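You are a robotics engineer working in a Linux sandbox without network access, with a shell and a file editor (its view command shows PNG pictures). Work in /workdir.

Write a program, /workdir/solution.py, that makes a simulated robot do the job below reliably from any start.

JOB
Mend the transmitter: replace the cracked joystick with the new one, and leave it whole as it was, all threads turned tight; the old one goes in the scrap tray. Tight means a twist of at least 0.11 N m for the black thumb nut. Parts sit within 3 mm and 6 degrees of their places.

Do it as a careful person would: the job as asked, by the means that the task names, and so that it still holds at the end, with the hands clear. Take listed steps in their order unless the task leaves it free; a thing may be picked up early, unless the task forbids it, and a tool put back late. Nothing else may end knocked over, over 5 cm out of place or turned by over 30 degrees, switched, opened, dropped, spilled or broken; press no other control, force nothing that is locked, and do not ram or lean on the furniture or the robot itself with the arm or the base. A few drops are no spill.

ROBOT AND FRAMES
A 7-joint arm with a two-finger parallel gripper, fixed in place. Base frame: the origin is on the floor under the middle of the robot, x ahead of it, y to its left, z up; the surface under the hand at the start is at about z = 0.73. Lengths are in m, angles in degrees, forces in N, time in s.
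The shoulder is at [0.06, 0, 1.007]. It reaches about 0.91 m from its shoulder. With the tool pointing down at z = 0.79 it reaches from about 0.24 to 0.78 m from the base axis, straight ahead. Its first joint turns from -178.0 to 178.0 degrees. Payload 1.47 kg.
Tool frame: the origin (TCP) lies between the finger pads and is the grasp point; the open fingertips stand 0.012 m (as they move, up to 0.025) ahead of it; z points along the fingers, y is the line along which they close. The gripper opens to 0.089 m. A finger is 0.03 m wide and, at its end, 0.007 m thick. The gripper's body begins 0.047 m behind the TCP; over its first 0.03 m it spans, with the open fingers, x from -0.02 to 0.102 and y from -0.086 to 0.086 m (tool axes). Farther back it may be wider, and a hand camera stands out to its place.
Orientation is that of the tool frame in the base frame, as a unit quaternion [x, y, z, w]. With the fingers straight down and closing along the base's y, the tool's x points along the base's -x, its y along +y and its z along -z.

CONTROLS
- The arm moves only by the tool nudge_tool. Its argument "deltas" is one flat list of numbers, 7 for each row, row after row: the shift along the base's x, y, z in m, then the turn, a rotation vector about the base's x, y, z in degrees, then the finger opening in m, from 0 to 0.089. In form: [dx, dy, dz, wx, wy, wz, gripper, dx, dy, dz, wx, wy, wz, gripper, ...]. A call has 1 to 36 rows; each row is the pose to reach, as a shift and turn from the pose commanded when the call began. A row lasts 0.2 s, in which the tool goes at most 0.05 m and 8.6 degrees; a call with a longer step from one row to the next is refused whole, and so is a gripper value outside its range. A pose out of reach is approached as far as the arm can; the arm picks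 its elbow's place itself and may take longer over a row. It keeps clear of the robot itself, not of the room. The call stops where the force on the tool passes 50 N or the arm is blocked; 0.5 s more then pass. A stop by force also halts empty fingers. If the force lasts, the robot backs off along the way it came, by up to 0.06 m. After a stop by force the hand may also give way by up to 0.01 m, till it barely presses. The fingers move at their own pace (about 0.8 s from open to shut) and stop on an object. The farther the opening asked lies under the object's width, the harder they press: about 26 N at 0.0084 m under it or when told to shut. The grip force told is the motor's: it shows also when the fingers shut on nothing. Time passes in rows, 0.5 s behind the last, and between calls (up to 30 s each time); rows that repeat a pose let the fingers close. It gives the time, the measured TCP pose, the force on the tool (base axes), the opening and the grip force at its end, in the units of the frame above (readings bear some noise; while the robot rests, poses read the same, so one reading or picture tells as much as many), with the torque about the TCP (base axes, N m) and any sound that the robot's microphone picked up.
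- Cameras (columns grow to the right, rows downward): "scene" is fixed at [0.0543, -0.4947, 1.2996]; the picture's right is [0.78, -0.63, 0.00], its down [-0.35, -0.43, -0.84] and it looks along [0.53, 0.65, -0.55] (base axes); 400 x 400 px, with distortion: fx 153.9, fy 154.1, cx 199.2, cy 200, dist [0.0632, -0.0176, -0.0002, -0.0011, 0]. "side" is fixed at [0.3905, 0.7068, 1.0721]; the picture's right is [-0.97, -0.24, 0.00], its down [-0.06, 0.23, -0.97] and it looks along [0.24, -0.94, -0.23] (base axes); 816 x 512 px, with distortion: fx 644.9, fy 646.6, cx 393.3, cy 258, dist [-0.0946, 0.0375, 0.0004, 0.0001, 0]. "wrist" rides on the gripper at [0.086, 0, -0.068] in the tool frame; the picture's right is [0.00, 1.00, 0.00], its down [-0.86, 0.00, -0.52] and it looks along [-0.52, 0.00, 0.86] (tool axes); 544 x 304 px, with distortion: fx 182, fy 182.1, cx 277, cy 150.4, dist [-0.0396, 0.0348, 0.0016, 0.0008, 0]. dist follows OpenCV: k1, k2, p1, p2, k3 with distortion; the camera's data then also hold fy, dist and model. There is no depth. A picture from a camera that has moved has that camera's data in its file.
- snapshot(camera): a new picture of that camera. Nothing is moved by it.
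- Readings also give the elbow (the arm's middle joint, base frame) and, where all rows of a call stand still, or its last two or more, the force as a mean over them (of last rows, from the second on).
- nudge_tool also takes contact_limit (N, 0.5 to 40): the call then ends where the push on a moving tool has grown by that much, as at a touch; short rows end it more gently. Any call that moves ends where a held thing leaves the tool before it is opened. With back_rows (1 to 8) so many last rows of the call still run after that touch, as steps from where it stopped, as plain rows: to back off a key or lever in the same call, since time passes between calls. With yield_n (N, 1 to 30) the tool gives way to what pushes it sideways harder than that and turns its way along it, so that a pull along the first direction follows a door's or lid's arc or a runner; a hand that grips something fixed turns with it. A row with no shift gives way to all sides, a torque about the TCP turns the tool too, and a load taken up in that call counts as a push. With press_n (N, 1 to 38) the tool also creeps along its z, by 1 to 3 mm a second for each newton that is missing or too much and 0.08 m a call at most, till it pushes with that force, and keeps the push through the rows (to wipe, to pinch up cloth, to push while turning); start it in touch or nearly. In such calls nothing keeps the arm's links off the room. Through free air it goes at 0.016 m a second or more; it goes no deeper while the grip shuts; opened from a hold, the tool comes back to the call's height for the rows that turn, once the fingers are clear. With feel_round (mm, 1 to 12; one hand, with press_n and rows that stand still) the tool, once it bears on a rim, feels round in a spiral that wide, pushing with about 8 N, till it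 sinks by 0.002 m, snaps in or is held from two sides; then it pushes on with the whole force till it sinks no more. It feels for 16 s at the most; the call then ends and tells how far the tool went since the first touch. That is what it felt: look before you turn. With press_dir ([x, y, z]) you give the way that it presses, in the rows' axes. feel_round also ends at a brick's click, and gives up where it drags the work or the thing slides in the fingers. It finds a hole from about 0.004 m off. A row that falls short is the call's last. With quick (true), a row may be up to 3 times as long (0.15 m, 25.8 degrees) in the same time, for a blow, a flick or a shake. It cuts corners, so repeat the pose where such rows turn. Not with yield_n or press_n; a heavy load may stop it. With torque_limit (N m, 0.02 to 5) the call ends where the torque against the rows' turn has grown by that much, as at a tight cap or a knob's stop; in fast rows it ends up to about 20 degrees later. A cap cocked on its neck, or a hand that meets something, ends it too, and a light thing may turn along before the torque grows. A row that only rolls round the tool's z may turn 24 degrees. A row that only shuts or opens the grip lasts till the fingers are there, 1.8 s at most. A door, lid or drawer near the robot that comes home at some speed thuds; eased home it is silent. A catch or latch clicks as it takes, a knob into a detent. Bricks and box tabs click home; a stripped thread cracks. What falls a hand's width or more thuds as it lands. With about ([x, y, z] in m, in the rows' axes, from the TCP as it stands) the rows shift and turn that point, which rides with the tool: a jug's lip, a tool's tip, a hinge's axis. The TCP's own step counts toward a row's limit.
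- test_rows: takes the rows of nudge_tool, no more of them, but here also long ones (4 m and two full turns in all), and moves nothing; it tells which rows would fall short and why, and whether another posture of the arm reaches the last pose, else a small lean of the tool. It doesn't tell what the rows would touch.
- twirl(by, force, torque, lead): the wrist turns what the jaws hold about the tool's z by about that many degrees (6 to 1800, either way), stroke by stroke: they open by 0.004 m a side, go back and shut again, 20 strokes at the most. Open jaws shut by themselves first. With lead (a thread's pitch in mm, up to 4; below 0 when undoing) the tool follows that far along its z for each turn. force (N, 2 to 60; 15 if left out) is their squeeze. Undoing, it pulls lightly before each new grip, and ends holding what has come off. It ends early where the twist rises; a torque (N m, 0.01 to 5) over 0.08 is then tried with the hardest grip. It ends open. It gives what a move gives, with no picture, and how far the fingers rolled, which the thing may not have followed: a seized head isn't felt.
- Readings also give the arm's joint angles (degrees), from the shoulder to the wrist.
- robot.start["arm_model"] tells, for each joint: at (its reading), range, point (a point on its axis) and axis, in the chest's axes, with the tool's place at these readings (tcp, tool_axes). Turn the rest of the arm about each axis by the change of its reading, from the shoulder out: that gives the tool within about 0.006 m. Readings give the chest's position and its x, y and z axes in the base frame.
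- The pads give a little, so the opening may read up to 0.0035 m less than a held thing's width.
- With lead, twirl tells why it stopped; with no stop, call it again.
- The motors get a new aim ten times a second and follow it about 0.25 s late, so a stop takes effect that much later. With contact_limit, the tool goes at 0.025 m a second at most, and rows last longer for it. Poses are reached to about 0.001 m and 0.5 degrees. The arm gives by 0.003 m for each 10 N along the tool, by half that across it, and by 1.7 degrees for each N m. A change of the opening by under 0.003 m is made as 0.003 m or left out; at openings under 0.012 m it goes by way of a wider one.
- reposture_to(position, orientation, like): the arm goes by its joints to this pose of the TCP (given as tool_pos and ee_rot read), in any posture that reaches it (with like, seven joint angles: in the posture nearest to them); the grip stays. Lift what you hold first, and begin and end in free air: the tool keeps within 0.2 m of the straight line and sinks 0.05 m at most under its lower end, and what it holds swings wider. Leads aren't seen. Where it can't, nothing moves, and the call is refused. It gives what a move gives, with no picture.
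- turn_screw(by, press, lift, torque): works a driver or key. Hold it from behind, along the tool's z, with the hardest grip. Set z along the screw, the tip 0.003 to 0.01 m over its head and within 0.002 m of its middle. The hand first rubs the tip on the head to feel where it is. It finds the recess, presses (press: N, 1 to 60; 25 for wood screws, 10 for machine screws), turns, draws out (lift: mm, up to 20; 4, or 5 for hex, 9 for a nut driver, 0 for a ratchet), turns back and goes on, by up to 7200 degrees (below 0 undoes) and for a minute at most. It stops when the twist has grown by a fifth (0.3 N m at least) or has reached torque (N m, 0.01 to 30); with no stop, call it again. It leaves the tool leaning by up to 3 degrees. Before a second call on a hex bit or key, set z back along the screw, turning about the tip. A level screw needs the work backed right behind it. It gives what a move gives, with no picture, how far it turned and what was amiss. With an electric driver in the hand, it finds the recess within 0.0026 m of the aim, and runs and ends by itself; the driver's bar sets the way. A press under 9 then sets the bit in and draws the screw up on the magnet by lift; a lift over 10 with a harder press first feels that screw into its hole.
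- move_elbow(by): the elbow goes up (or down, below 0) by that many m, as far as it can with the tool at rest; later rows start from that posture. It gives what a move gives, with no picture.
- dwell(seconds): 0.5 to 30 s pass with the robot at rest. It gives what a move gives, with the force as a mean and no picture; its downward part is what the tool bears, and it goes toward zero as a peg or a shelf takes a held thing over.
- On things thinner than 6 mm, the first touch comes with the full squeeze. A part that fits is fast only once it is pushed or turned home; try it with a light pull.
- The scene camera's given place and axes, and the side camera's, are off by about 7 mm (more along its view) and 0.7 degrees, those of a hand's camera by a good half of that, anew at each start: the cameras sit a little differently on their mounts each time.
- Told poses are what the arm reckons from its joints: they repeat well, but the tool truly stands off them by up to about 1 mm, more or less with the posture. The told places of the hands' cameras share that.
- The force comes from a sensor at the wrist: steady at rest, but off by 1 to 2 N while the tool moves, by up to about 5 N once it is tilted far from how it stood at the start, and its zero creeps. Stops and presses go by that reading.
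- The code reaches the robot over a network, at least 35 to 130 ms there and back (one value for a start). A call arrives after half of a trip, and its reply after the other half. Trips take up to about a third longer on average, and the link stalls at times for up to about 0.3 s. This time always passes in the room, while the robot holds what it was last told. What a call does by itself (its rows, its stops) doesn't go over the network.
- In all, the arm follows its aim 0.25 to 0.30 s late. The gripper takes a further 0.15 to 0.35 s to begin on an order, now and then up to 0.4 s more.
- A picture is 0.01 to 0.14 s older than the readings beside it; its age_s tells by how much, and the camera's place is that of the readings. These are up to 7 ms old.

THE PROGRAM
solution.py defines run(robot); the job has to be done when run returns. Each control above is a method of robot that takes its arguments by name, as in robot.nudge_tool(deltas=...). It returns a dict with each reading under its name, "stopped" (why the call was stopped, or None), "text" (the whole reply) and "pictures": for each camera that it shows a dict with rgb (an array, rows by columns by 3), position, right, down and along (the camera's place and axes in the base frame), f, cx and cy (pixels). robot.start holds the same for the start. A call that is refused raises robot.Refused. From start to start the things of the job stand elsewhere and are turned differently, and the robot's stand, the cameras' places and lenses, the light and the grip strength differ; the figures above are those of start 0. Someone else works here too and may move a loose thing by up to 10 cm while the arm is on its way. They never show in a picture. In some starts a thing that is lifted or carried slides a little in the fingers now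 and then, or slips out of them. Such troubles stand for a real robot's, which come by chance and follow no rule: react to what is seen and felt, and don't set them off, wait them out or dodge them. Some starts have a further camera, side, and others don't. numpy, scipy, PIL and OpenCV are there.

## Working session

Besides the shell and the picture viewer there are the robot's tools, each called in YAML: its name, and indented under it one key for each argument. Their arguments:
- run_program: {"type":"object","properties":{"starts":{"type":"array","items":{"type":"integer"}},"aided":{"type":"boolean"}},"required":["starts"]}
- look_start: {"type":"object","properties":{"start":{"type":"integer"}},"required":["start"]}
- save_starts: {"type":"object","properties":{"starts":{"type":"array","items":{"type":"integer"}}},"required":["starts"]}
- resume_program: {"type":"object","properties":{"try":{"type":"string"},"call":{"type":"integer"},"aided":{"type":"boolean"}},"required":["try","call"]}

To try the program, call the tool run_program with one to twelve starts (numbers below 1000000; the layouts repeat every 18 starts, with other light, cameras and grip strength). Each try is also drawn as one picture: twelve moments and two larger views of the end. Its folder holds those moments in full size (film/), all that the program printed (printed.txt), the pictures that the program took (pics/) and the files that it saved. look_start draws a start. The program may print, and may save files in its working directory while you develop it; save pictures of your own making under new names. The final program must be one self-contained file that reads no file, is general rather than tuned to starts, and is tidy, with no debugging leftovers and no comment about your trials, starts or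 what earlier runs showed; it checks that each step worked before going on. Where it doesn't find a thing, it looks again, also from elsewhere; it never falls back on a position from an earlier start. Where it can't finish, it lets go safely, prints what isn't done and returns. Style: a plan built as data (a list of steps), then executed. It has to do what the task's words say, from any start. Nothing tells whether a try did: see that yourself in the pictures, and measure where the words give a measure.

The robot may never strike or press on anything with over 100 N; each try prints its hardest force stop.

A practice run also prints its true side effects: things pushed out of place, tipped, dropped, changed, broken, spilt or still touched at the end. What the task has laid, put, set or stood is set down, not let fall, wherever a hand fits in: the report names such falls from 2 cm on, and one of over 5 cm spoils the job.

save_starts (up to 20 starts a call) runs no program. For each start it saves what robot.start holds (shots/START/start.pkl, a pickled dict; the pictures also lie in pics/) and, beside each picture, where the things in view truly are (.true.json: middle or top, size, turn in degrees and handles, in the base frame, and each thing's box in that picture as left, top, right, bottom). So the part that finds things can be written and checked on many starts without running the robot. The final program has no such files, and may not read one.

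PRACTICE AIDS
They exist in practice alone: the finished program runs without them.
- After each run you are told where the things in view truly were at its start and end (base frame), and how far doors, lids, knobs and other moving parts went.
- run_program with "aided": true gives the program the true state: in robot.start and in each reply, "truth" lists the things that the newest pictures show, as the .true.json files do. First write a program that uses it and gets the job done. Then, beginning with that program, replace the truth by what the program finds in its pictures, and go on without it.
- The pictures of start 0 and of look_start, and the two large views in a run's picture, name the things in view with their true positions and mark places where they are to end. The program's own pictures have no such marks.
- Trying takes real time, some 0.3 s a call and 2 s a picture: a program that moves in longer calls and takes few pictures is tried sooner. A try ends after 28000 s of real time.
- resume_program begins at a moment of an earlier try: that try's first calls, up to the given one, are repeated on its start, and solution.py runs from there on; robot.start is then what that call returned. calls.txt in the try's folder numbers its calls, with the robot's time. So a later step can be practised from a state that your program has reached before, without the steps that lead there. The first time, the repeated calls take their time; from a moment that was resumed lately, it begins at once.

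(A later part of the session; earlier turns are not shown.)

```bash
cd /workdir && ls && cat build.sh && wc -l src/*.py dev/hooks.py && cat src/a_vision.py
```

```text
a.png
b.png
build.sh
c.png
crop.py
dev
lst.py
pics
runs
shots
solution.py
src
src_v1
start0
v
#!/bin/sh
cd /workdir
cat src/a_vision.py src/b_arm.py src/c_job.py > src/prog.py
if [ "$1" = final ]; then cp src/prog.py solution.py; else cat src/prog.py dev/hooks.py > solution.py; fi
python -m pyflakes src/prog.py 2>/dev/null; python -c "import ast;ast.parse(open('solution.py').read())"
   457 src/a_vision.py
   212 src/b_arm.py
   837 src/c_job.py
  1506 src/prog.py
    69 dev/hooks.py
  3081 total
"""Mend a transmitter: swap its cracked joystick for the new one.

All things are found with the wrist camera, by fitting their outlines to the edges in its
pictures. Poses are 4 x 4 matrices in the base frame; lengths are in m, angles in degrees.
"""
import itertools
import math
from collections import namedtuple

import cv2
import numpy as np
from scipy.spatial.transform import Rotation

# ---------------------------------------------------------------- dimensions

TABLE_GUESS = 0.73          # refined by touch
SHOULDER = np.array([0.06, 0.0, 1.007])
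WRIST_TO_TCP = 0.247
WRIST_REACH = 0.705         # from the shoulder, with the elbow still bent a little
CAMERA_AT = (0.0865, 0.0, -0.0678)
CAMERA_PITCH = 31.16

# The transmitter's frame lies on its top face, midway between the studs; x runs to the antenna
# and y to the left stud. The frame of a loose part lies in the middle of its underside, and the
# jaws take the part along its y.
CASE_HEIGHT = 0.040
STUD_Y, STUD_HEIGHT = 0.075, 0.024
POCKET_Y, POCKET_DEPTH = 0.038, 0.016
PLATE_THICKNESS = 0.013
NUT_HEIGHT = 0.013
THREAD_PITCH = 0.8          # mm
LEFT, RIGHT = 1, -1


class Trouble(Exception):
    """A step went wrong."""


# ---------------------------------------------------------------- poses

def frame(position=(0, 0, 0), turn=(0, 0, 0)):
    """The pose with this position and rotation vector."""
    pose = np.eye(4)
    pose[:3, :3] = Rotation.from_rotvec(turn, degrees=True).as_matrix()
    pose[:3, 3] = position
    return pose


def flat(x=0.0, y=0.0, z=0.0, yaw=0.0):
    return frame((x, y, z), (0, 0, yaw))


def pointing_down(position, yaw, lean=0.0):
    """A tool pose with the camera's side toward yaw, and the fingers swung that way by lean."""
    return frame(position, (0, 0, yaw)) @ frame(turn=(180, 0, 0)) @ frame(turn=(0, lean, 0))


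def raised(pose, by):
    return flat(z=by) @ pose


def at_height(pose, z):
    return raised(pose, z - pose[2, 3])


def inverse(pose):
    return np.linalg.inv(pose)


def carried(pose, points):
    return np.asarray(points) @ pose[:3, :3].T + pose[:3, 3]


def turn_of(pose):
    return Rotation.from_matrix(pose[:3, :3]).as_rotvec(degrees=True)


def yaw_of(pose):
    return math.degrees(math.atan2(pose[1, 0], pose[0, 0]))


def tilt_of(pose):
    """The angle between a pose's z and straight up."""
    return math.degrees(math.acos(np.clip(pose[2, 2], -1, 1)))


def levelled(pose):
    return flat(*pose[:3, 3], yaw_of(pose))


def mismatch(a, b):
    """The distance and the angle between two poses."""
    step = inverse(a) @ b
    return np.linalg.norm(step[:3, 3]), np.linalg.norm(turn_of(step))


def wrapped(angle, period=360.0):
    return (angle + period / 2) % period - period / 2


def heading(angle):
    return np.array([math.cos(math.radians(angle)), math.sin(math.radians(angle)), 0.0])


def azimuth(point):
    return math.degrees(math.atan2(point[1] - SHOULDER[1], point[0] - SHOULDER[0]))


def fingertip(gap):
    """How far the fingertips stand ahead of the TCP; they swing on links as the jaws open."""
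    return math.sqrt(0.055 ** 2 - (gap / 2 - 0.0089) ** 2) - 0.030


# ---------------------------------------------------------------- outlines

# Colour weights that fall across an edge, from its inside to its outside.
LIGHT = np.array([1.0, 1.0, 1.0]) / 3
ORANGE = np.array([1.0, 0.0, -1.0])
TEAL = np.array([-1.0, 1.0, 0.0])
RED = np.array([1.0, -1.0, 0.0])
TAN = np.array([0.0, -0.3, -0.8])
BLACK = np.array([-0.6, -0.3, -0.1])
# The two faces that meet at a level edge, each by the outward and upward parts of its normal.
# An edge shows where just one of them is turned to the camera.
MARK = ((0, 1), (0, 0))
UNDERSIDE = ((0, -1), (0, 0))
RIM = ((0, 1), (1, 0))
FOOT = ((0, -1), (1, 0))
UP = np.array([0.0, 0.0, 1.0])

Outline = namedtuple("Outline", "points normals tangents colours faces")


def loop(centre, half, radius, colour, faces=MARK, step=0.003):
    """Samples along a level rectangle with rounded corners."""
    core, rows = np.array(half) - radius, []
    for quarter in range(4):
        normal, along = heading(90 * quarter)[:2], heading(90 * quarter + 90)[:2]
        count = int(2 * core[1 - quarter % 2] / step)
        for i in range(count):
            rows.append([*(normal + along * (2 * i + 1 - count) / count) * core, *normal])
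        count = math.ceil(radius * math.pi / 2 / step)
        for i in range(count):
            rows.append([*(normal + along) * core, *heading(90 * (quarter + (i + 0.5) / count))[:2]])
    rows, level = np.array(rows), np.zeros(len(rows))
    outward = np.c_[rows[:, 2:], level]
    points = np.c_[rows[:, :2], level] + radius * outward + centre
    normals = np.stack([out * outward + up * UP for out, up in faces], 1)
    return Outline(points, normals.sum(1) / math.sqrt(2) if any(faces[1]) else outward, np.cross(UP, outward),
                   np.tile(colour, (len(rows), 1)), normals)


def circle(centre, radius, colour, faces=MARK, step=0.003):
    return loop(centre, (radius, radius), radius, colour, faces, step)


def uprights(half, radius, low, high, colour, step):
    """Samples along the upright edges of a box; a rounded corner counts as four of them."""
    spread = 22.5 if radius else 90
    samples = [(np.sign(heading(angle)) * (half[0] - radius, half[1] - radius, 0) + radius * heading(angle) + z * UP,
                heading(angle), UP, colour, (heading(angle - spread / 2), heading(angle + spread / 2)))
               for angle in np.arange(spread / 2, 360, spread) for z in np.arange(low + step / 2, high, step)]
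    return Outline(*(np.array(column) for column in zip(*samples)))


def joined(*outlines):
    return Outline(*(np.concatenate(column) for column in zip(*outlines)))


def solid(half, radius, low, high, colour, step):
    """The edges of a box that can show against what lies behind it."""
    return joined(loop((0, 0, low), half, radius, colour, FOOT, step), uprights(half, radius, low, high, colour, step),
                  loop((0, 0, high), half, radius, colour, RIM, step))


CASE = joined(
    loop((-0.0568, 0, 0), (0.0187, 0.0376), 0, -LIGHT),
    loop((-0.0568, 0, 0.0006), (0.0147, 0.0332), 0, LIGHT),
    *(loop((x, y, 0), (0.00435, 0.0098), 0.00435, -LIGHT)
      for x in (-0.0478, -0.0628) for y in (-0.05985, 0.05985)),
    loop((-0.0219, 0, -0.00115), (0.0677, 0.09265), 0.0167, LIGHT, RIM, 0.005))
TRAY = joined(
    loop((0, 0, 0.024), (0.055, 0.065), 0, RED, RIM, 0.005),
    loop((0, 0, 0), (0.055, 0.065), 0, RED, FOOT, 0.005))

PLATE_FACE = joined(
    loop((0, 0, 0.0121), (0.0284, 0.0879), 0.0088, ORANGE, RIM),
    *(circle((0, y, 0.0129), 0.0192, -ORANGE) for y in (-POCKET_Y, POCKET_Y)))
CASE_AND_PLATE = joined(CASE, PLATE_FACE)
PLATE = joined(
    PLATE_FACE, *(circle((0, y, 0.0129), 0.0023, -ORANGE, step=0.0012) for y in (-STUD_Y, STUD_Y)))
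PLATE_BODY = solid((0.0284, 0.0879), 0.0088, 0.0005, 0.0121, ORANGE, 0.009)
PLATE_MARKS = joined(
    PLATE, loop((0, 0, 0.0305), (0.0122, 0.004), 0.003, -ORANGE, step=0.001),
    *(circle((0, y, 0), 0.0192, -ORANGE, UNDERSIDE) for y in (-POCKET_Y, POCKET_Y)))

NUT_HOLE = circle((0, 0, NUT_HEIGHT), 0.00238, -3 * LIGHT, step=0.001)
NUT_RIM = circle((0, 0, 0.0127), 0.00833, BLACK, RIM, 0.0015)
NUT = joined(NUT_HOLE, NUT_RIM)
NUT_BODY = joined(
    circle((0, 0, 0), 0.0060, BLACK, ((0, -1), (0.8, -0.6)), 0.002),
    circle((0, 0, 0.0035), 0.0085, BLACK, ((0.8, -0.6), (1, 0)), 0.002),
    uprights((0.0086, 0.0086), 0.0086, 0.0035, 0.0127, BLACK, 0.002), NUT_RIM)
NUT_MARKS = joined(NUT_HOLE, circle((0, 0, 0), 0.00238, -3 * LIGHT, UNDERSIDE, 0.001))


def joystick_face(colour):
    return joined(
        circle((0, 0, 0.0288), 0.0130, -colour, step=0.002),
        circle((0, 0, 0.0288), 0.0186, colour, step=0.003),
        circle((0, 0, 0.0556), 0.0045, colour, RIM, 0.0015),
        *(circle((x, y, 0.0264), 0.0021, LIGHT, step=0.0012)
          for x in (-0.0184, 0.0184) for y in (-0.0184, 0.0184)))


def joystick_body(colour, stick_colour):
    return joined(solid((0.023, 0.023), 0, 0, 0.026, colour, 0.004),
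                  solid((0.0045, 0.0045), 0.0045, 0.043, 0.0556, stick_colour, 0.004))


# ---------------------------------------------------------------- pictures

Fit = namedtuple("Fit", "pose score mount samples")

CAMERA_IN_TOOL = frame(CAMERA_AT, (0, -CAMERA_PITCH, 0)) @ flat(yaw=90)


def shown(outline, eye):
    """Which samples show from a place, or from each of several, given in the outline's frame."""
    first, second = (eye @ face.T > np.sum(face * outline.points, 1) for face in outline.faces.transpose(1, 0, 2))
    return first != second


class View:
    """A picture of the wrist camera; mount is the camera's offset from its told place."""

    def __init__(self, picture, gap, mount):
        self.rgb = np.asarray(picture["rgb"], np.float32)
        self.told = np.eye(4)
        axes = np.array([picture["right"], picture["down"], picture["along"]]).T
        self.told[:3, :3] = Rotation.from_matrix(axes).as_matrix()
        self.told[:3, 3] = picture["position"]
        self.tool = self.told @ inverse(CAMERA_IN_TOOL)
        self.mount = mount
        self.focal = np.array([picture["f"], picture.get("fy", picture["f"])])
        self.centre = np.array([picture["cx"], picture["cy"]])
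        self.distortion = picture.get("dist", (0, 0, 0, 0, 0))
        self.clear = np.zeros(self.rgb.shape[:2], np.uint8)
        self.clear[3:-3, 3:-3] = 1
        self._hide_hand(gap)

    def project(self, points, mount=None):
        """The pixels of points; those behind or far beside the camera come out off the picture."""
        local = carried(inverse(self.told @ (self.mount if mount is None else mount)), points)
        depth = np.maximum(local[..., 2], 1e-3)
        x, y = (np.clip(local[..., i] / depth, -3, 3) for i in (0, 1))
        k1, k2, p1, p2, k3 = self.distortion
        r2 = x * x + y * y
        gain = 1 + r2 * (k1 + r2 * (k2 + r2 * k3))
        bent = np.stack([x * gain + 2 * p1 * x * y + p2 * (r2 + 2 * x * x),
                         y * gain + 2 * p2 * x * y + p1 * (r2 + 2 * y * y)], -1)
        return np.where(local[..., 2:] > 1e-3, bent * self.focal + self.centre, -1e3)

    def _hide_hand(self, gap):
        inner, tip = gap / 2, fingertip(gap) + 0.0005
        pad = [(inner, tip), (inner + 0.008, tip), (inner, tip - 0.04), (inner + 0.012, tip - 0.04)]
        links = [(inner, tip - 0.045), (inner + 0.018, tip - 0.036), (0.056, -0.047), (0.01, -0.05)]
        palm = [(0, -0.046), (0.07, -0.046), (0, -0.055), (0.07, -0.055)]
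        for side in (-1, 1):
            for section, front in ((pad, 0.0155), (links, 0.0155), (palm, 0.022)):
                self.hide(carried(self.tool, [(x, side * y, z) for y, z in section for x in (-0.0155, front)]))

    def hide(self, corners):
        """Leaves out of account what lies behind the body with these corners."""
        cv2.fillConvexPoly(self.clear, cv2.convexHull(self.project(corners).round().astype(np.int32)), 0)

    @staticmethod
    def _sample(image, pixels, how):
        grid = np.clip(pixels, -1e3, 1e4).astype(np.float32).reshape(len(pixels), -1, 2)
        return cv2.remap(image, grid, None, how).reshape(pixels.shape[:-1] + image.shape[2:])

    def in_sight(self, pixels):
        return self._sample(self.clear, pixels, cv2.INTER_NEAREST) > 0

    def colours(self, points, image=None):
        """The colours at points, or an image's values there, and which of the points are in sight."""
        pixels = self.project(points)
        return self._sample(self.rgb if image is None else image, pixels, cv2.INTER_LINEAR), self.in_sight(pixels)

    def edges(self, outline, pose, mount, reach):
        """Seeks each sample's edge within reach pixels.

        Gives the samples in sight, their edges' pixels and normals, and which edges are real.
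        """
        points, normals = carried(pose, outline.points), outline.normals @ pose[:3, :3].T
        pixels = self.project(points, mount)
        seen = shown(outline, carried(inverse(pose), self.told[:3, 3])) & self.in_sight(pixels)
        if not seen.any():
            return outline.points[seen], pixels[seen], pixels[seen], seen[seen]
        points, normals, pixels = points[seen], normals[seen], pixels[seen]
        along = self.project(points + 1e-4 * outline.tangents[seen] @ pose[:3, :3].T, mount) - pixels
        along /= np.linalg.norm(along, axis=1, keepdims=True) + 1e-12
        across = along[:, ::-1] * (-1, 1)
        outward = self.project(points + 1e-4 * normals, mount) - pixels
        across *= np.sign(np.sum(across * outward, 1, keepdims=True))

        steps = np.arange(-reach - 2, reach + 2.1, 0.5)
        middle = pixels[:, None] + steps[:, None] * across[:, None]
        strip = sum(self._sample(self.rgb, middle + k * along[:, None], cv2.INTER_CUBIC)
                    for k in (-0.8, 0, 0.8)) / 3
        value = np.einsum("ijk,ik->ij", strip, outline.colours[seen])
        fall = value[:, :-3] + 0.5 * (value[:, 1:-2] - value[:, 2:-1]) - value[:, 3:]
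        steps = steps[1:-2] + 0.25
        peaks = (fall[:, 1:-1] >= fall[:, :-2]) & (fall[:, 1:-1] > fall[:, 2:]) & (fall[:, 1:-1] > 12)
        merit = peaks * fall[:, 1:-1] * np.exp(-0.5 * (steps[1:-1] / reach) ** 2)
        best, row = np.argmax(merit, 1), np.arange(len(merit))
        before, peak, after = (fall[row, best + k] for k in range(3))
        offset = steps[best + 1] + 0.25 * (before - after) / np.minimum(before - 2 * peak + after, -1e-6)
        return outline.points[seen], pixels + offset[:, None] * across, across, peaks[row, best]


def fit(views, outline, guess, slack, reaches=(5, 3, 2, 2), mount_slack=None):
    """Fits an outline's pose, and with mount_slack the camera's mount too.

    slack holds the likely errors of the guess: shifts along its axes, then turns about them.
    The score is the share of the samples in sight that lie on an edge.
    """
    scale = np.array([*slack, *(mount_slack or ())], float)

    def unpack(x):
        x, mount = x * scale, views[0].mount
        return guess @ frame(x[:3], x[3:6]), mount @ frame(x[6:9], x[9:]) if mount_slack else mount

    def errors(x, found):
        pose, mount = unpack(x)
        return np.concatenate([np.sum((view.project(carried(pose, points), mount) - pixels) * across, 1)[real]
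                               for view, (points, pixels, across, real) in zip(views, found)])

    x = np.zeros(len(scale))
    for reach in reaches:
        found = [view.edges(outline, *unpack(x), reach) for view in views]
        in_sight = sum(len(points) for points, *_ in found)
        if in_sight < min(0.2 * len(outline.points), 40):
            return Fit(guess, 0.0, views[0].mount, 0)
        for _ in range(3):
            error = errors(x, found)
            slopes = np.stack([errors(x + step, found) - error for step in 1e-3 * np.eye(len(x))], 1) / 1e-3
            weight = 1 / (1 + (error / (0.1 * reach ** 2)) ** 2) / (0.25 * reach) ** 2
            x -= np.linalg.solve(slopes.T @ (slopes * weight[:, None]) + np.eye(len(x)),
                                 slopes.T @ (error * weight) + x)
    pose, mount = unpack(x)
    return Fit(pose, np.sum(np.abs(errors(x, found)) < 0.8) / in_sight, mount, in_sight)


def best_of(fits):
    return max(fits, key=lambda found: found.score, default=Fit(None, 0.0, None, 0))


# ---------------------------------------------------------------- blobs of colour

def hue_mask(low, high, saturation):
    def mask(rgb):
        hsv = cv2.cvtColor(rgb / 255, cv2.COLOR_RGB2HSV)
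        return ((hsv[..., 0] - low) % 360 < (high - low) % 360) & (hsv[..., 1] > saturation) & (hsv[..., 2] > 0.12)
    return mask


is_orange = hue_mask(9, 36, 0.55)
is_red = hue_mask(335, 9, 0.4)
is_teal = hue_mask(155, 192, 0.5)
is_tan = hue_mask(12, 60, 0.15)


def is_dark(rgb):
    value = rgb.max(-1)
    return np.clip((0.8 - value / np.median(value)) / 0.3, 0, 1)


def either(*masks):
    return lambda rgb: np.max([mask(rgb) for mask in masks], 0)


def stands_out(rgb):
    """Small patches that are darker than what lies round them."""
    grey = cv2.blur(rgb.mean(-1), (3, 3))
    return grey < 0.72 * cv2.morphologyEx(grey, cv2.MORPH_CLOSE, np.ones((45, 45), np.uint8))


def grid_of(pose, half, cell):
    """Points that cover a rectangle round a pose."""
    x, y = np.meshgrid(*(np.arange(-size, size + cell / 2, cell) for size in half))
    return carried(pose, np.stack([x, y, 0 * x], -1))


def blobs(view, mask_of, z, length, width):
    """The patches of a colour at height z whose length and width lie in these ranges.

    Each is given as a pose with y along its length.
    """
    drop = view.told[2, 3] - z
    cell = drop / 250
    points = grid_of(flat(*view.told[:2, 3], z), (1.5 * drop, 1.5 * drop), cell)
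    rgb, seen = view.colours(points)
    mask = cv2.morphologyEx((mask_of(rgb) & seen).astype(np.uint8), cv2.MORPH_CLOSE, np.ones((3, 3), np.uint8))
    poses = []
    for contour in cv2.findContours(mask, cv2.RETR_EXTERNAL, cv2.CHAIN_APPROX_SIMPLE)[0]:
        centre, size, angle = cv2.minAreaRect(contour)
        if length[0] < max(size) * cell < length[1] and width[0] < min(size) * cell < width[1]:
            poses.append(flat(*points[0, 0, :2] + cell * np.array(centre), z, angle + 90 * (size[0] > size[1])))
    return poses


# ---------------------------------------------------------------- parts that lie any way up

def soft_masks(views, mask_of):
    return [cv2.GaussianBlur(mask_of(view.rgb).astype(np.float32), (0, 0), 1.0) for view in views]


def coloured(views, mask_of, points):
    """Those points of a grid that have a colour in most of the views that show them."""
    values, seen = np.array([view.colours(points, mask) for view, mask
                             in zip(views, soft_masks(views, mask_of))]).swapaxes(0, 1)
    return points[(values * seen).sum(0) > 0.55 * np.maximum(seen.sum(0), 2)]


def likely_poses(views, body, mask_of, seeds, anchor):
    """A random search for the poses in which a body just fills a mask in all views, best first.

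    It starts with the body's anchor point on the seeds, turned every way.
    """
    masks, random = soft_masks(views, mask_of), np.random.default_rng(0)
    size = np.linalg.norm(body.points - anchor, axis=1).mean()
    inside, outside = (body.points - anchor + way * 0.002 * body.normals for way in (-1, 1))

    def likeness(turns, places):
        axes, total, count = turns.inv().as_matrix(), 0, 0
        for view, mask in zip(views, masks):
            showing = shown(body, turns.inv().apply(view.told[:3, 3] - places) + anchor)
            (within, seen), (beside, _) = (view.colours(side @ axes + places[:, None], mask) for side in (inside, outside))
            total += np.sum((within - 0.6 * beside) * (showing & seen), 1)
            count += np.sum(showing * (0.3 + 0.7 * seen), 1)
        return total / count

    turns, places = Rotation.random(8000, random), random.choice(seeds, 8000)
    scores = likeness(turns, places)
    for count, reach in zip(np.geomspace(1000, 24, 10).astype(int), np.geomspace(1, 0.15, 10)):
        best = np.argsort(-scores)[:count]
        turns, places, scores = turns[best], places[best], scores[best]
        for _ in range(12):
            steps = reach * random.normal(size=(count, 6)) * random.random((count, 6)) ** 2
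            new_turns = turns * Rotation.from_rotvec(0.8 * steps[:, :3])
            new_places = places + turns.apply(0.6 * size * steps[:, 3:])
            new_scores = likeness(new_turns, new_places)
            better = (new_scores > scores)[:, None]
            turns = Rotation.from_quat(np.where(better, new_turns.as_quat(), turns.as_quat()))
            places, scores = np.where(better, new_places, places), np.maximum(new_scores, scores)
    return [frame(places[i], turns[i].as_rotvec(degrees=True)) @ frame(-anchor) for i in np.argsort(-scores)]
```

```bash
cd /workdir && cat src/b_arm.py; cat dev/hooks.py
```

```text
# ---------------------------------------------------------------- the table

class Block(namedtuple("Block", "pose half height")):
    """A box that stands on its pose."""

    def _beyond(self, points):
        local = carried(inverse(self.pose), points) - self.height / 2 * UP
        return np.maximum(np.abs(local) - (*self.half, self.height / 2), 0)

    def distance(self, points):
        return np.linalg.norm(self._beyond(points), axis=-1)

    def beside(self, points):
        """How far points lie beside the box, seen along its height."""
        return np.linalg.norm(self._beyond(points)[..., :2], axis=-1)

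    def points(self, step=1.0):
        return carried(self.pose, lattice((*-np.array(self.half), 0), (*self.half, self.height), step))


def lattice(low, high, step):
    """Points that fill the box between two corners, at most a step apart."""
    axes = (np.linspace(a, b, math.ceil(abs(b - a) / step) + 1) for a, b in zip(low, high))
    return np.stack(np.meshgrid(*axes), -1).reshape(-1, 3)


def table_colour(rgb, reference):
    """Where the colours are the table's, in light or in soft shade."""
    total = rgb.sum(-1, keepdims=True) + 1e-6
    alike = np.linalg.norm(rgb / total - reference / reference.sum(), axis=-1) < 0.045
    return alike & (np.abs(total[..., 0] / reference.sum() - 0.95) < 0.45)


class TableMap:
    """Where the table is free of unknown things; each of these is taken to rise steeply from its rim."""

    CELL = 0.005

    def __init__(self, views, z, known=()):
        self.points = grid_of(flat(0.4, 0, z), (0.7, 1.0), self.CELL)
        self.radius = np.linalg.norm(self.points[..., :2] - SHOULDER[:2], axis=-1)
        free = np.zeros(self.radius.shape, bool)
        for view in views:
            rgb, seen = view.colours(self.points)
            colour = np.median(rgb[seen & (np.abs(self.radius - 0.52) < 0.15)], 0)
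            free |= seen & table_colour(cv2.blur(rgb, (2, 2)), colour)
        for block in known:
            free |= block.beside(self.points) < 0.025
        self.free = cv2.morphologyEx(free.astype(np.uint8), cv2.MORPH_CLOSE, np.ones((3, 3), np.uint8)) > 0
        self.room = self._depth(self.free)
        self.relief = z + np.clip(1.5 * (self._depth(~self.free) - self.room + 0.01), 0, 0.3)

    def _depth(self, mask):
        return cv2.distanceTransform(mask.astype(np.uint8), cv2.DIST_L2, 5) * self.CELL

    def cells(self, points):
        cells = np.round((points[..., 1::-1] - self.points[0, 0, 1::-1]) / self.CELL).astype(int)
        return tuple(np.moveaxis(np.clip(cells, 0, np.subtract(self.free.shape, 1)), -1, 0))

    def clearance(self, points, blocks):
        """The least distance from points to the table, to unknown things and to blocks."""
        least = np.min(points[:, 2] - self.relief[self.cells(points)])
        low = points[points[:, 2] < self.points[0, 0, 2] + 0.14]
        return min([least] + [block.distance(low).min(initial=1.0) for block in blocks])


# ---------------------------------------------------------------- the hand

def hand_points(gap):
    """Points that fill the fingers, their links, the gripper's body and the wrist, in the tool's frame."""
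    finger = np.vstack([lattice((-0.015, gap / 2, -0.01), (0.015, gap / 2 + 0.008, fingertip(gap)), 0.006),
                        lattice((-0.017, gap / 2 + 0.008, -0.04), (0.017, gap / 2 + 0.024, -0.008), 0.009)])
    return np.vstack([finger, finger * (1, -1, 1),
                      lattice((-0.024, -0.088, -0.044), (0.106, 0.088, -0.044), 0.01),
                      lattice((-0.024, -0.088, -0.077), (0.106, 0.088, -0.06), 0.02),
                      lattice((-0.042, -0.042, -0.29), (0.042, 0.042, -0.09), 0.03)])


def stretch(tool):
    """The distance from the shoulder to the wrist."""
    return np.linalg.norm(carried(tool, (0, 0, -WRIST_TO_TCP)) - SHOULDER)


def drawn_in(tool, reach):
    """A tool pose moved toward the shoulder, at its height, till the wrist is within a reach."""
    wrist = carried(tool, (0, 0, -WRIST_TO_TCP)) - SHOULDER
    share = min(0.0, math.sqrt(reach ** 2 - wrist[2] ** 2) / np.linalg.norm(wrist[:2]) - 1)
    return flat(*share * wrist[:2]) @ tool


def lean_to_reach(position, yaw):
    """The least lean with which the tool gets to a position, or None."""
    return next((lean for lean in range(0, 52, 2) if stretch(pointing_down(position, yaw, lean)) <= WRIST_REACH), None)


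# ---------------------------------------------------------------- the arm

class Arm:
    """Moves the tool, and notices when a held thing is lost.

    Rows count from the commanded pose, about which the measured pose scatters; aim follows the
    commanded pose, as the mean of what the readings since the last stop tell of it.
    """

    ROWS_A_CALL = 36
    WIDE_OPEN = 0.089

    def __init__(self, robot):
        self.robot = robot
        self.opening = self.WIDE_OPEN
        self.held_width = None
        self._read(robot.start)

    def _read(self, reply, aim=None):
        self.reply, self.gap = reply, reply["finger_gap"]
        self.pose = frame(reply["tool_pos"], Rotation.from_quat(reply["ee_rot"]).as_rotvec(degrees=True))
        if aim is None or reply["stopped"] or np.any(np.greater(mismatch(aim, self.pose), (0.0025, 1.5))):
            self.aim, self.readings = self.pose, 1
        else:
            self.readings = min(self.readings + 1, 5)
            error = inverse(aim) @ self.pose
            self.aim = aim @ frame(error[:3, 3] / self.readings, turn_of(error) / self.readings)
        if self.held_width and not self.grips(self.held_width):
            self.held_width = None
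            raise Trouble("the part slipped out of the fingers")
        return reply

    def grips(self, width):
        return abs(self.gap - width) < 0.0045

    def picture(self, mount):
        view = View(self.robot.snapshot(camera="wrist")["pictures"]["wrist"], self.gap, mount)
        self.pose = view.tool
        return view

    def _follow(self, poses, **options):
        rows = [[*(pose[:3, 3] - self.aim[:3, 3]), *turn_of(pose @ inverse(self.aim)), self.opening]
                for pose in poses]
        deltas = [float(x) for row in rows for x in row]
        return self._read(self.robot.nudge_tool(deltas=deltas, **options), poses[-1])

    def path(self, start, goal, step):
        """Steps to a goal; the tool stays in reach, and rolls the way that keeps the last joint off its limits."""
        roll = azimuth(start[:3, 3]) - self.reply["joint angles"][6]
        first = roll + wrapped(yaw_of(start) - roll)
        last = azimuth(goal[:3, 3]) + wrapped(yaw_of(goal) - azimuth(goal[:3, 3]))
        upright = flat(yaw=-first) @ frame(turn=turn_of(start))
        swing = turn_of(inverse(upright) @ flat(yaw=-last) @ goal)
        shift = goal[:3, 3] - start[:3, 3]
        reach = max(WRIST_REACH, stretch(start), stretch(goal))
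        least = max(1, np.linalg.norm(shift) / step, (abs(last - first) + np.linalg.norm(swing)) / 8)
        for count in itertools.count(math.ceil(least)):
            poses = [drawn_in(flat(*start[:3, 3] + part * shift, first + part * (last - first))
                              @ upright @ frame(turn=part * swing), reach) for part in np.linspace(0, 1, count + 1)]
            if all(mismatch(a, b)[0] < 0.045 for a, b in zip(poses, poses[1:])):
                return poses[1:]

    def move(self, goal, step=0.035):
        """Moves through free air."""
        path = self.path(self.aim, goal, step) + [goal]
        for start in range(0, len(path), 20):
            rows = path[start:start + 20]
            stopped = self._follow(rows)["stopped"]
            if stopped or mismatch(self.pose, rows[-1])[0] > 0.006:
                raise Trouble(f"the arm stopped: {stopped or 'it fell short'}")

    def feel_to(self, goal, step=0.004, force=4.0):
        """Moves slowly and stops at a touch; tells whether there was one."""
        path = self.path(self.aim, goal, step)
        for start in range(0, len(path), self.ROWS_A_CALL):
            if self._follow(path[start:start + self.ROWS_A_CALL], contact_limit=force)["stopped"]:
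                return True
        return False

    def feel_round(self):
        """Lets a held part that bears on a rim find its way in."""
        self._read(self.robot.nudge_tool(deltas=([0.0] * 6 + [self.opening]) * 3, press_n=5.0, feel_round=3.0))

    def jaws(self, opening):
        """Opens or shuts the jaws, with the tool at rest."""
        self.opening, self.held_width = opening, None
        self._follow([self.aim] * 3)

    def grip(self, width):
        self.jaws(0.0)
        if not self.grips(width):
            raise Trouble(f"the jaws shut to {self.gap:.4f} m, not on the part")
        self.held_width = width

    def twirl(self, **options):
        self.held_width = None
        reply = self._read(self.robot.twirl(**options))
        self.opening = self.gap
        return reply

    @property
    def twist(self):
        return self.reply["ft_torque"][2]

    def roll(self, by):
        """Turns the tool a little about its z, and gives the twist on it."""
        self._follow([self.aim @ flat(yaw=by)])
        return self.twist

    def unfold_to(self, goal):
        """Goes to a pose high over the table, in the posture with the elbow upright."""
        self._read(self.robot.reposture_to(
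            position=[float(x) for x in goal[:3, 3]],
            orientation=[float(x) for x in Rotation.from_matrix(goal[:3, :3]).as_quat()],
            like=[azimuth(goal[:3, 3]), 0, 0, 110, 0, 50, 0]))


# ======== dev hooks ========
import json as _json, pickle as _pickle, traceback as _tb, builtins as _b, time as _time
_LOG = open('log.txt', 'w')
_S = {'n': 0, 'pic': 0, 'truth': None, 'job': None}
def _log(*a):
    _LOG.write(' '.join(str(x) for x in a) + '\n'); _LOG.flush()
def print(*a):
    _b.print(f"[{_S['n']}]", *a); _log('PRINT', *a)
def _six(p): return '(%.1f %.1f %.1f | %.1f %.1f %.1f)' % (*(p[:3, 3] * 1e3), *turn_of(p))
def _p(p): return None if p is None else '(%.1f %.1f %.1f y%.1f t%.1f)' % (*(p[:3, 3] * 1e3), yaw_of(p), tilt_of(p))
class _Spy:
    def __init__(s, r): s._r = r; s.start = r.start; s.Refused = r.Refused
    def __getattr__(s, name):
        f = getattr(s._r, name)
        def call(**kw):
            _S['n'] += 1
            rep = f(**kw)
            if name == 'snapshot':
                _S['pic'] += 1
                t = rep.get('truth') or []
                if isinstance(t, dict): t = t.get('things', [])
                _S['truth'] = t
                j = _S['job']
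                _pickle.dump({'pic': rep['pictures']['wrist'], 'gap': j.arm.gap, 'mount': j.mount, 'truth': t, 'case': j.case, 'table': j.table}, open('p%03d.pkl' % _S['n'], 'wb'))
                _log(_S['n'], 'snap', ' '.join('%s%s y%d t%d' % (x['name'].replace('joystick', 'joy').replace('black thumb ', '').replace('orange face ', '').replace('grey transmitter', 'tx').replace(' ', '_'), [round(c * 1e3) for c in x['centre'][:2]] + [round(x['foot_top_z'][0] * 1e3)], x['yaw'], x.get('tilt', 0)) for x in t if 'centre' in x and 'foot_top_z' in x and x['name'] != 'joystick'))
            elif 'tool_pos' in rep:
                P = frame(rep['tool_pos'], Rotation.from_quat(rep['ee_rot']).as_rotvec(degrees=True))
                _log(_S['n'], name[:5], {k: v for k, v in kw.items() if k not in ('deltas', 'position', 'orientation', 'like')} or '', 't%.0f' % rep['time_s'], _p(P), 'g', rep['finger_gap'], 'F', rep['contact_force'], 'Tz', rep['ft_torque'][2], 'j', [round(x) for x in rep['joint angles']], rep.get('fingers rolled', ''), ('STOP ' + rep['stopped'][:90]) if rep['stopped'] else '', ' '.join(l for l in rep['text'].split('\n') if 'sound' in l or 'heard' in l))
            return rep
        return call
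def _wrap(name, after):
    f = getattr(Job, name)
    def g(self, *a, **k):
        r = f(self, *a, **k); _log('   ', name, after(self, r, *a)); return r
    setattr(Job, name, g)
_fit0 = fit
def fit(*a, **k):
    r = _fit0(*a, **k); _S['scores'] = _S.get('scores', []) + [round(float(r.score), 2)]; return r
def _sc():
    s = sorted(_S.get('scores', []), reverse=True); _S['scores'] = []; return s[:4], len(s)
_wrap('track', lambda j, r, *a: (bool(r), _p(j.case), _sc()))
_wrap('spot', lambda j, r, part, v: (part.name, r, _p(part.pose), _sc()))
_wrap('spot_tray', lambda j, r, v: (bool(r), _p(j.tray), _sc()))
_wrap('check_grip', lambda j, r, v: (j.held.name, _six(inverse(inverse(j.held.hand_on(np.eye(4)))) @ j.held.in_hand), _p(j.held.pose), _sc()))
_wrap('lower', lambda j, r, g: '%.1f' % (r * 1e3))
_wrap('height_of_nut', lambda j, r, n: ('%.1f' % (r * 1e3), _sc()))
_wrap('best_grasp', lambda j, r, *a: r)
_wrap('free_place', lambda j, r, *a: _p(r))
_init0 = Job.__init__
def _init(self, robot):
    _init0(self, robot); _S['job'] = self
Job.__init__ = _init
def _step(title, f):
    def g(job, *a):
        _log('== STEP', title, 'call', _S['n'])
        _pickle.dump({k: v for k, v in job.__dict__.items() if k not in ('arm', 'overviews', 'map', 'parts', 'taken')} | {'parts': {n: {k: v for k, v in p.__dict__.items() if k != 'kind'} for n, p in job.parts.items()}, 'bare': None if job.map is None else np.packbits(job.map.bare)}, open('state%03d.pkl' % _S['n'], 'wb'))
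        f(job, *a)
        if f is Job.calibrate or f is Job.feel_table: _log('    table %.4f' % job.table, 'mount', _six(job.mount), _p(job.case), _sc())
    return g
PLAN = [(t, _step(t, f), *a) for t, f, *a in PLAN]
_run0 = run
def run(robot):
    t0 = _time.process_time()
    try: _run0(_Spy(robot))
    except Exception:
        _log(_tb.format_exc()); _b.print(_tb.format_exc()[-900:])
    _log('cpu', _time.process_time() - t0)
```

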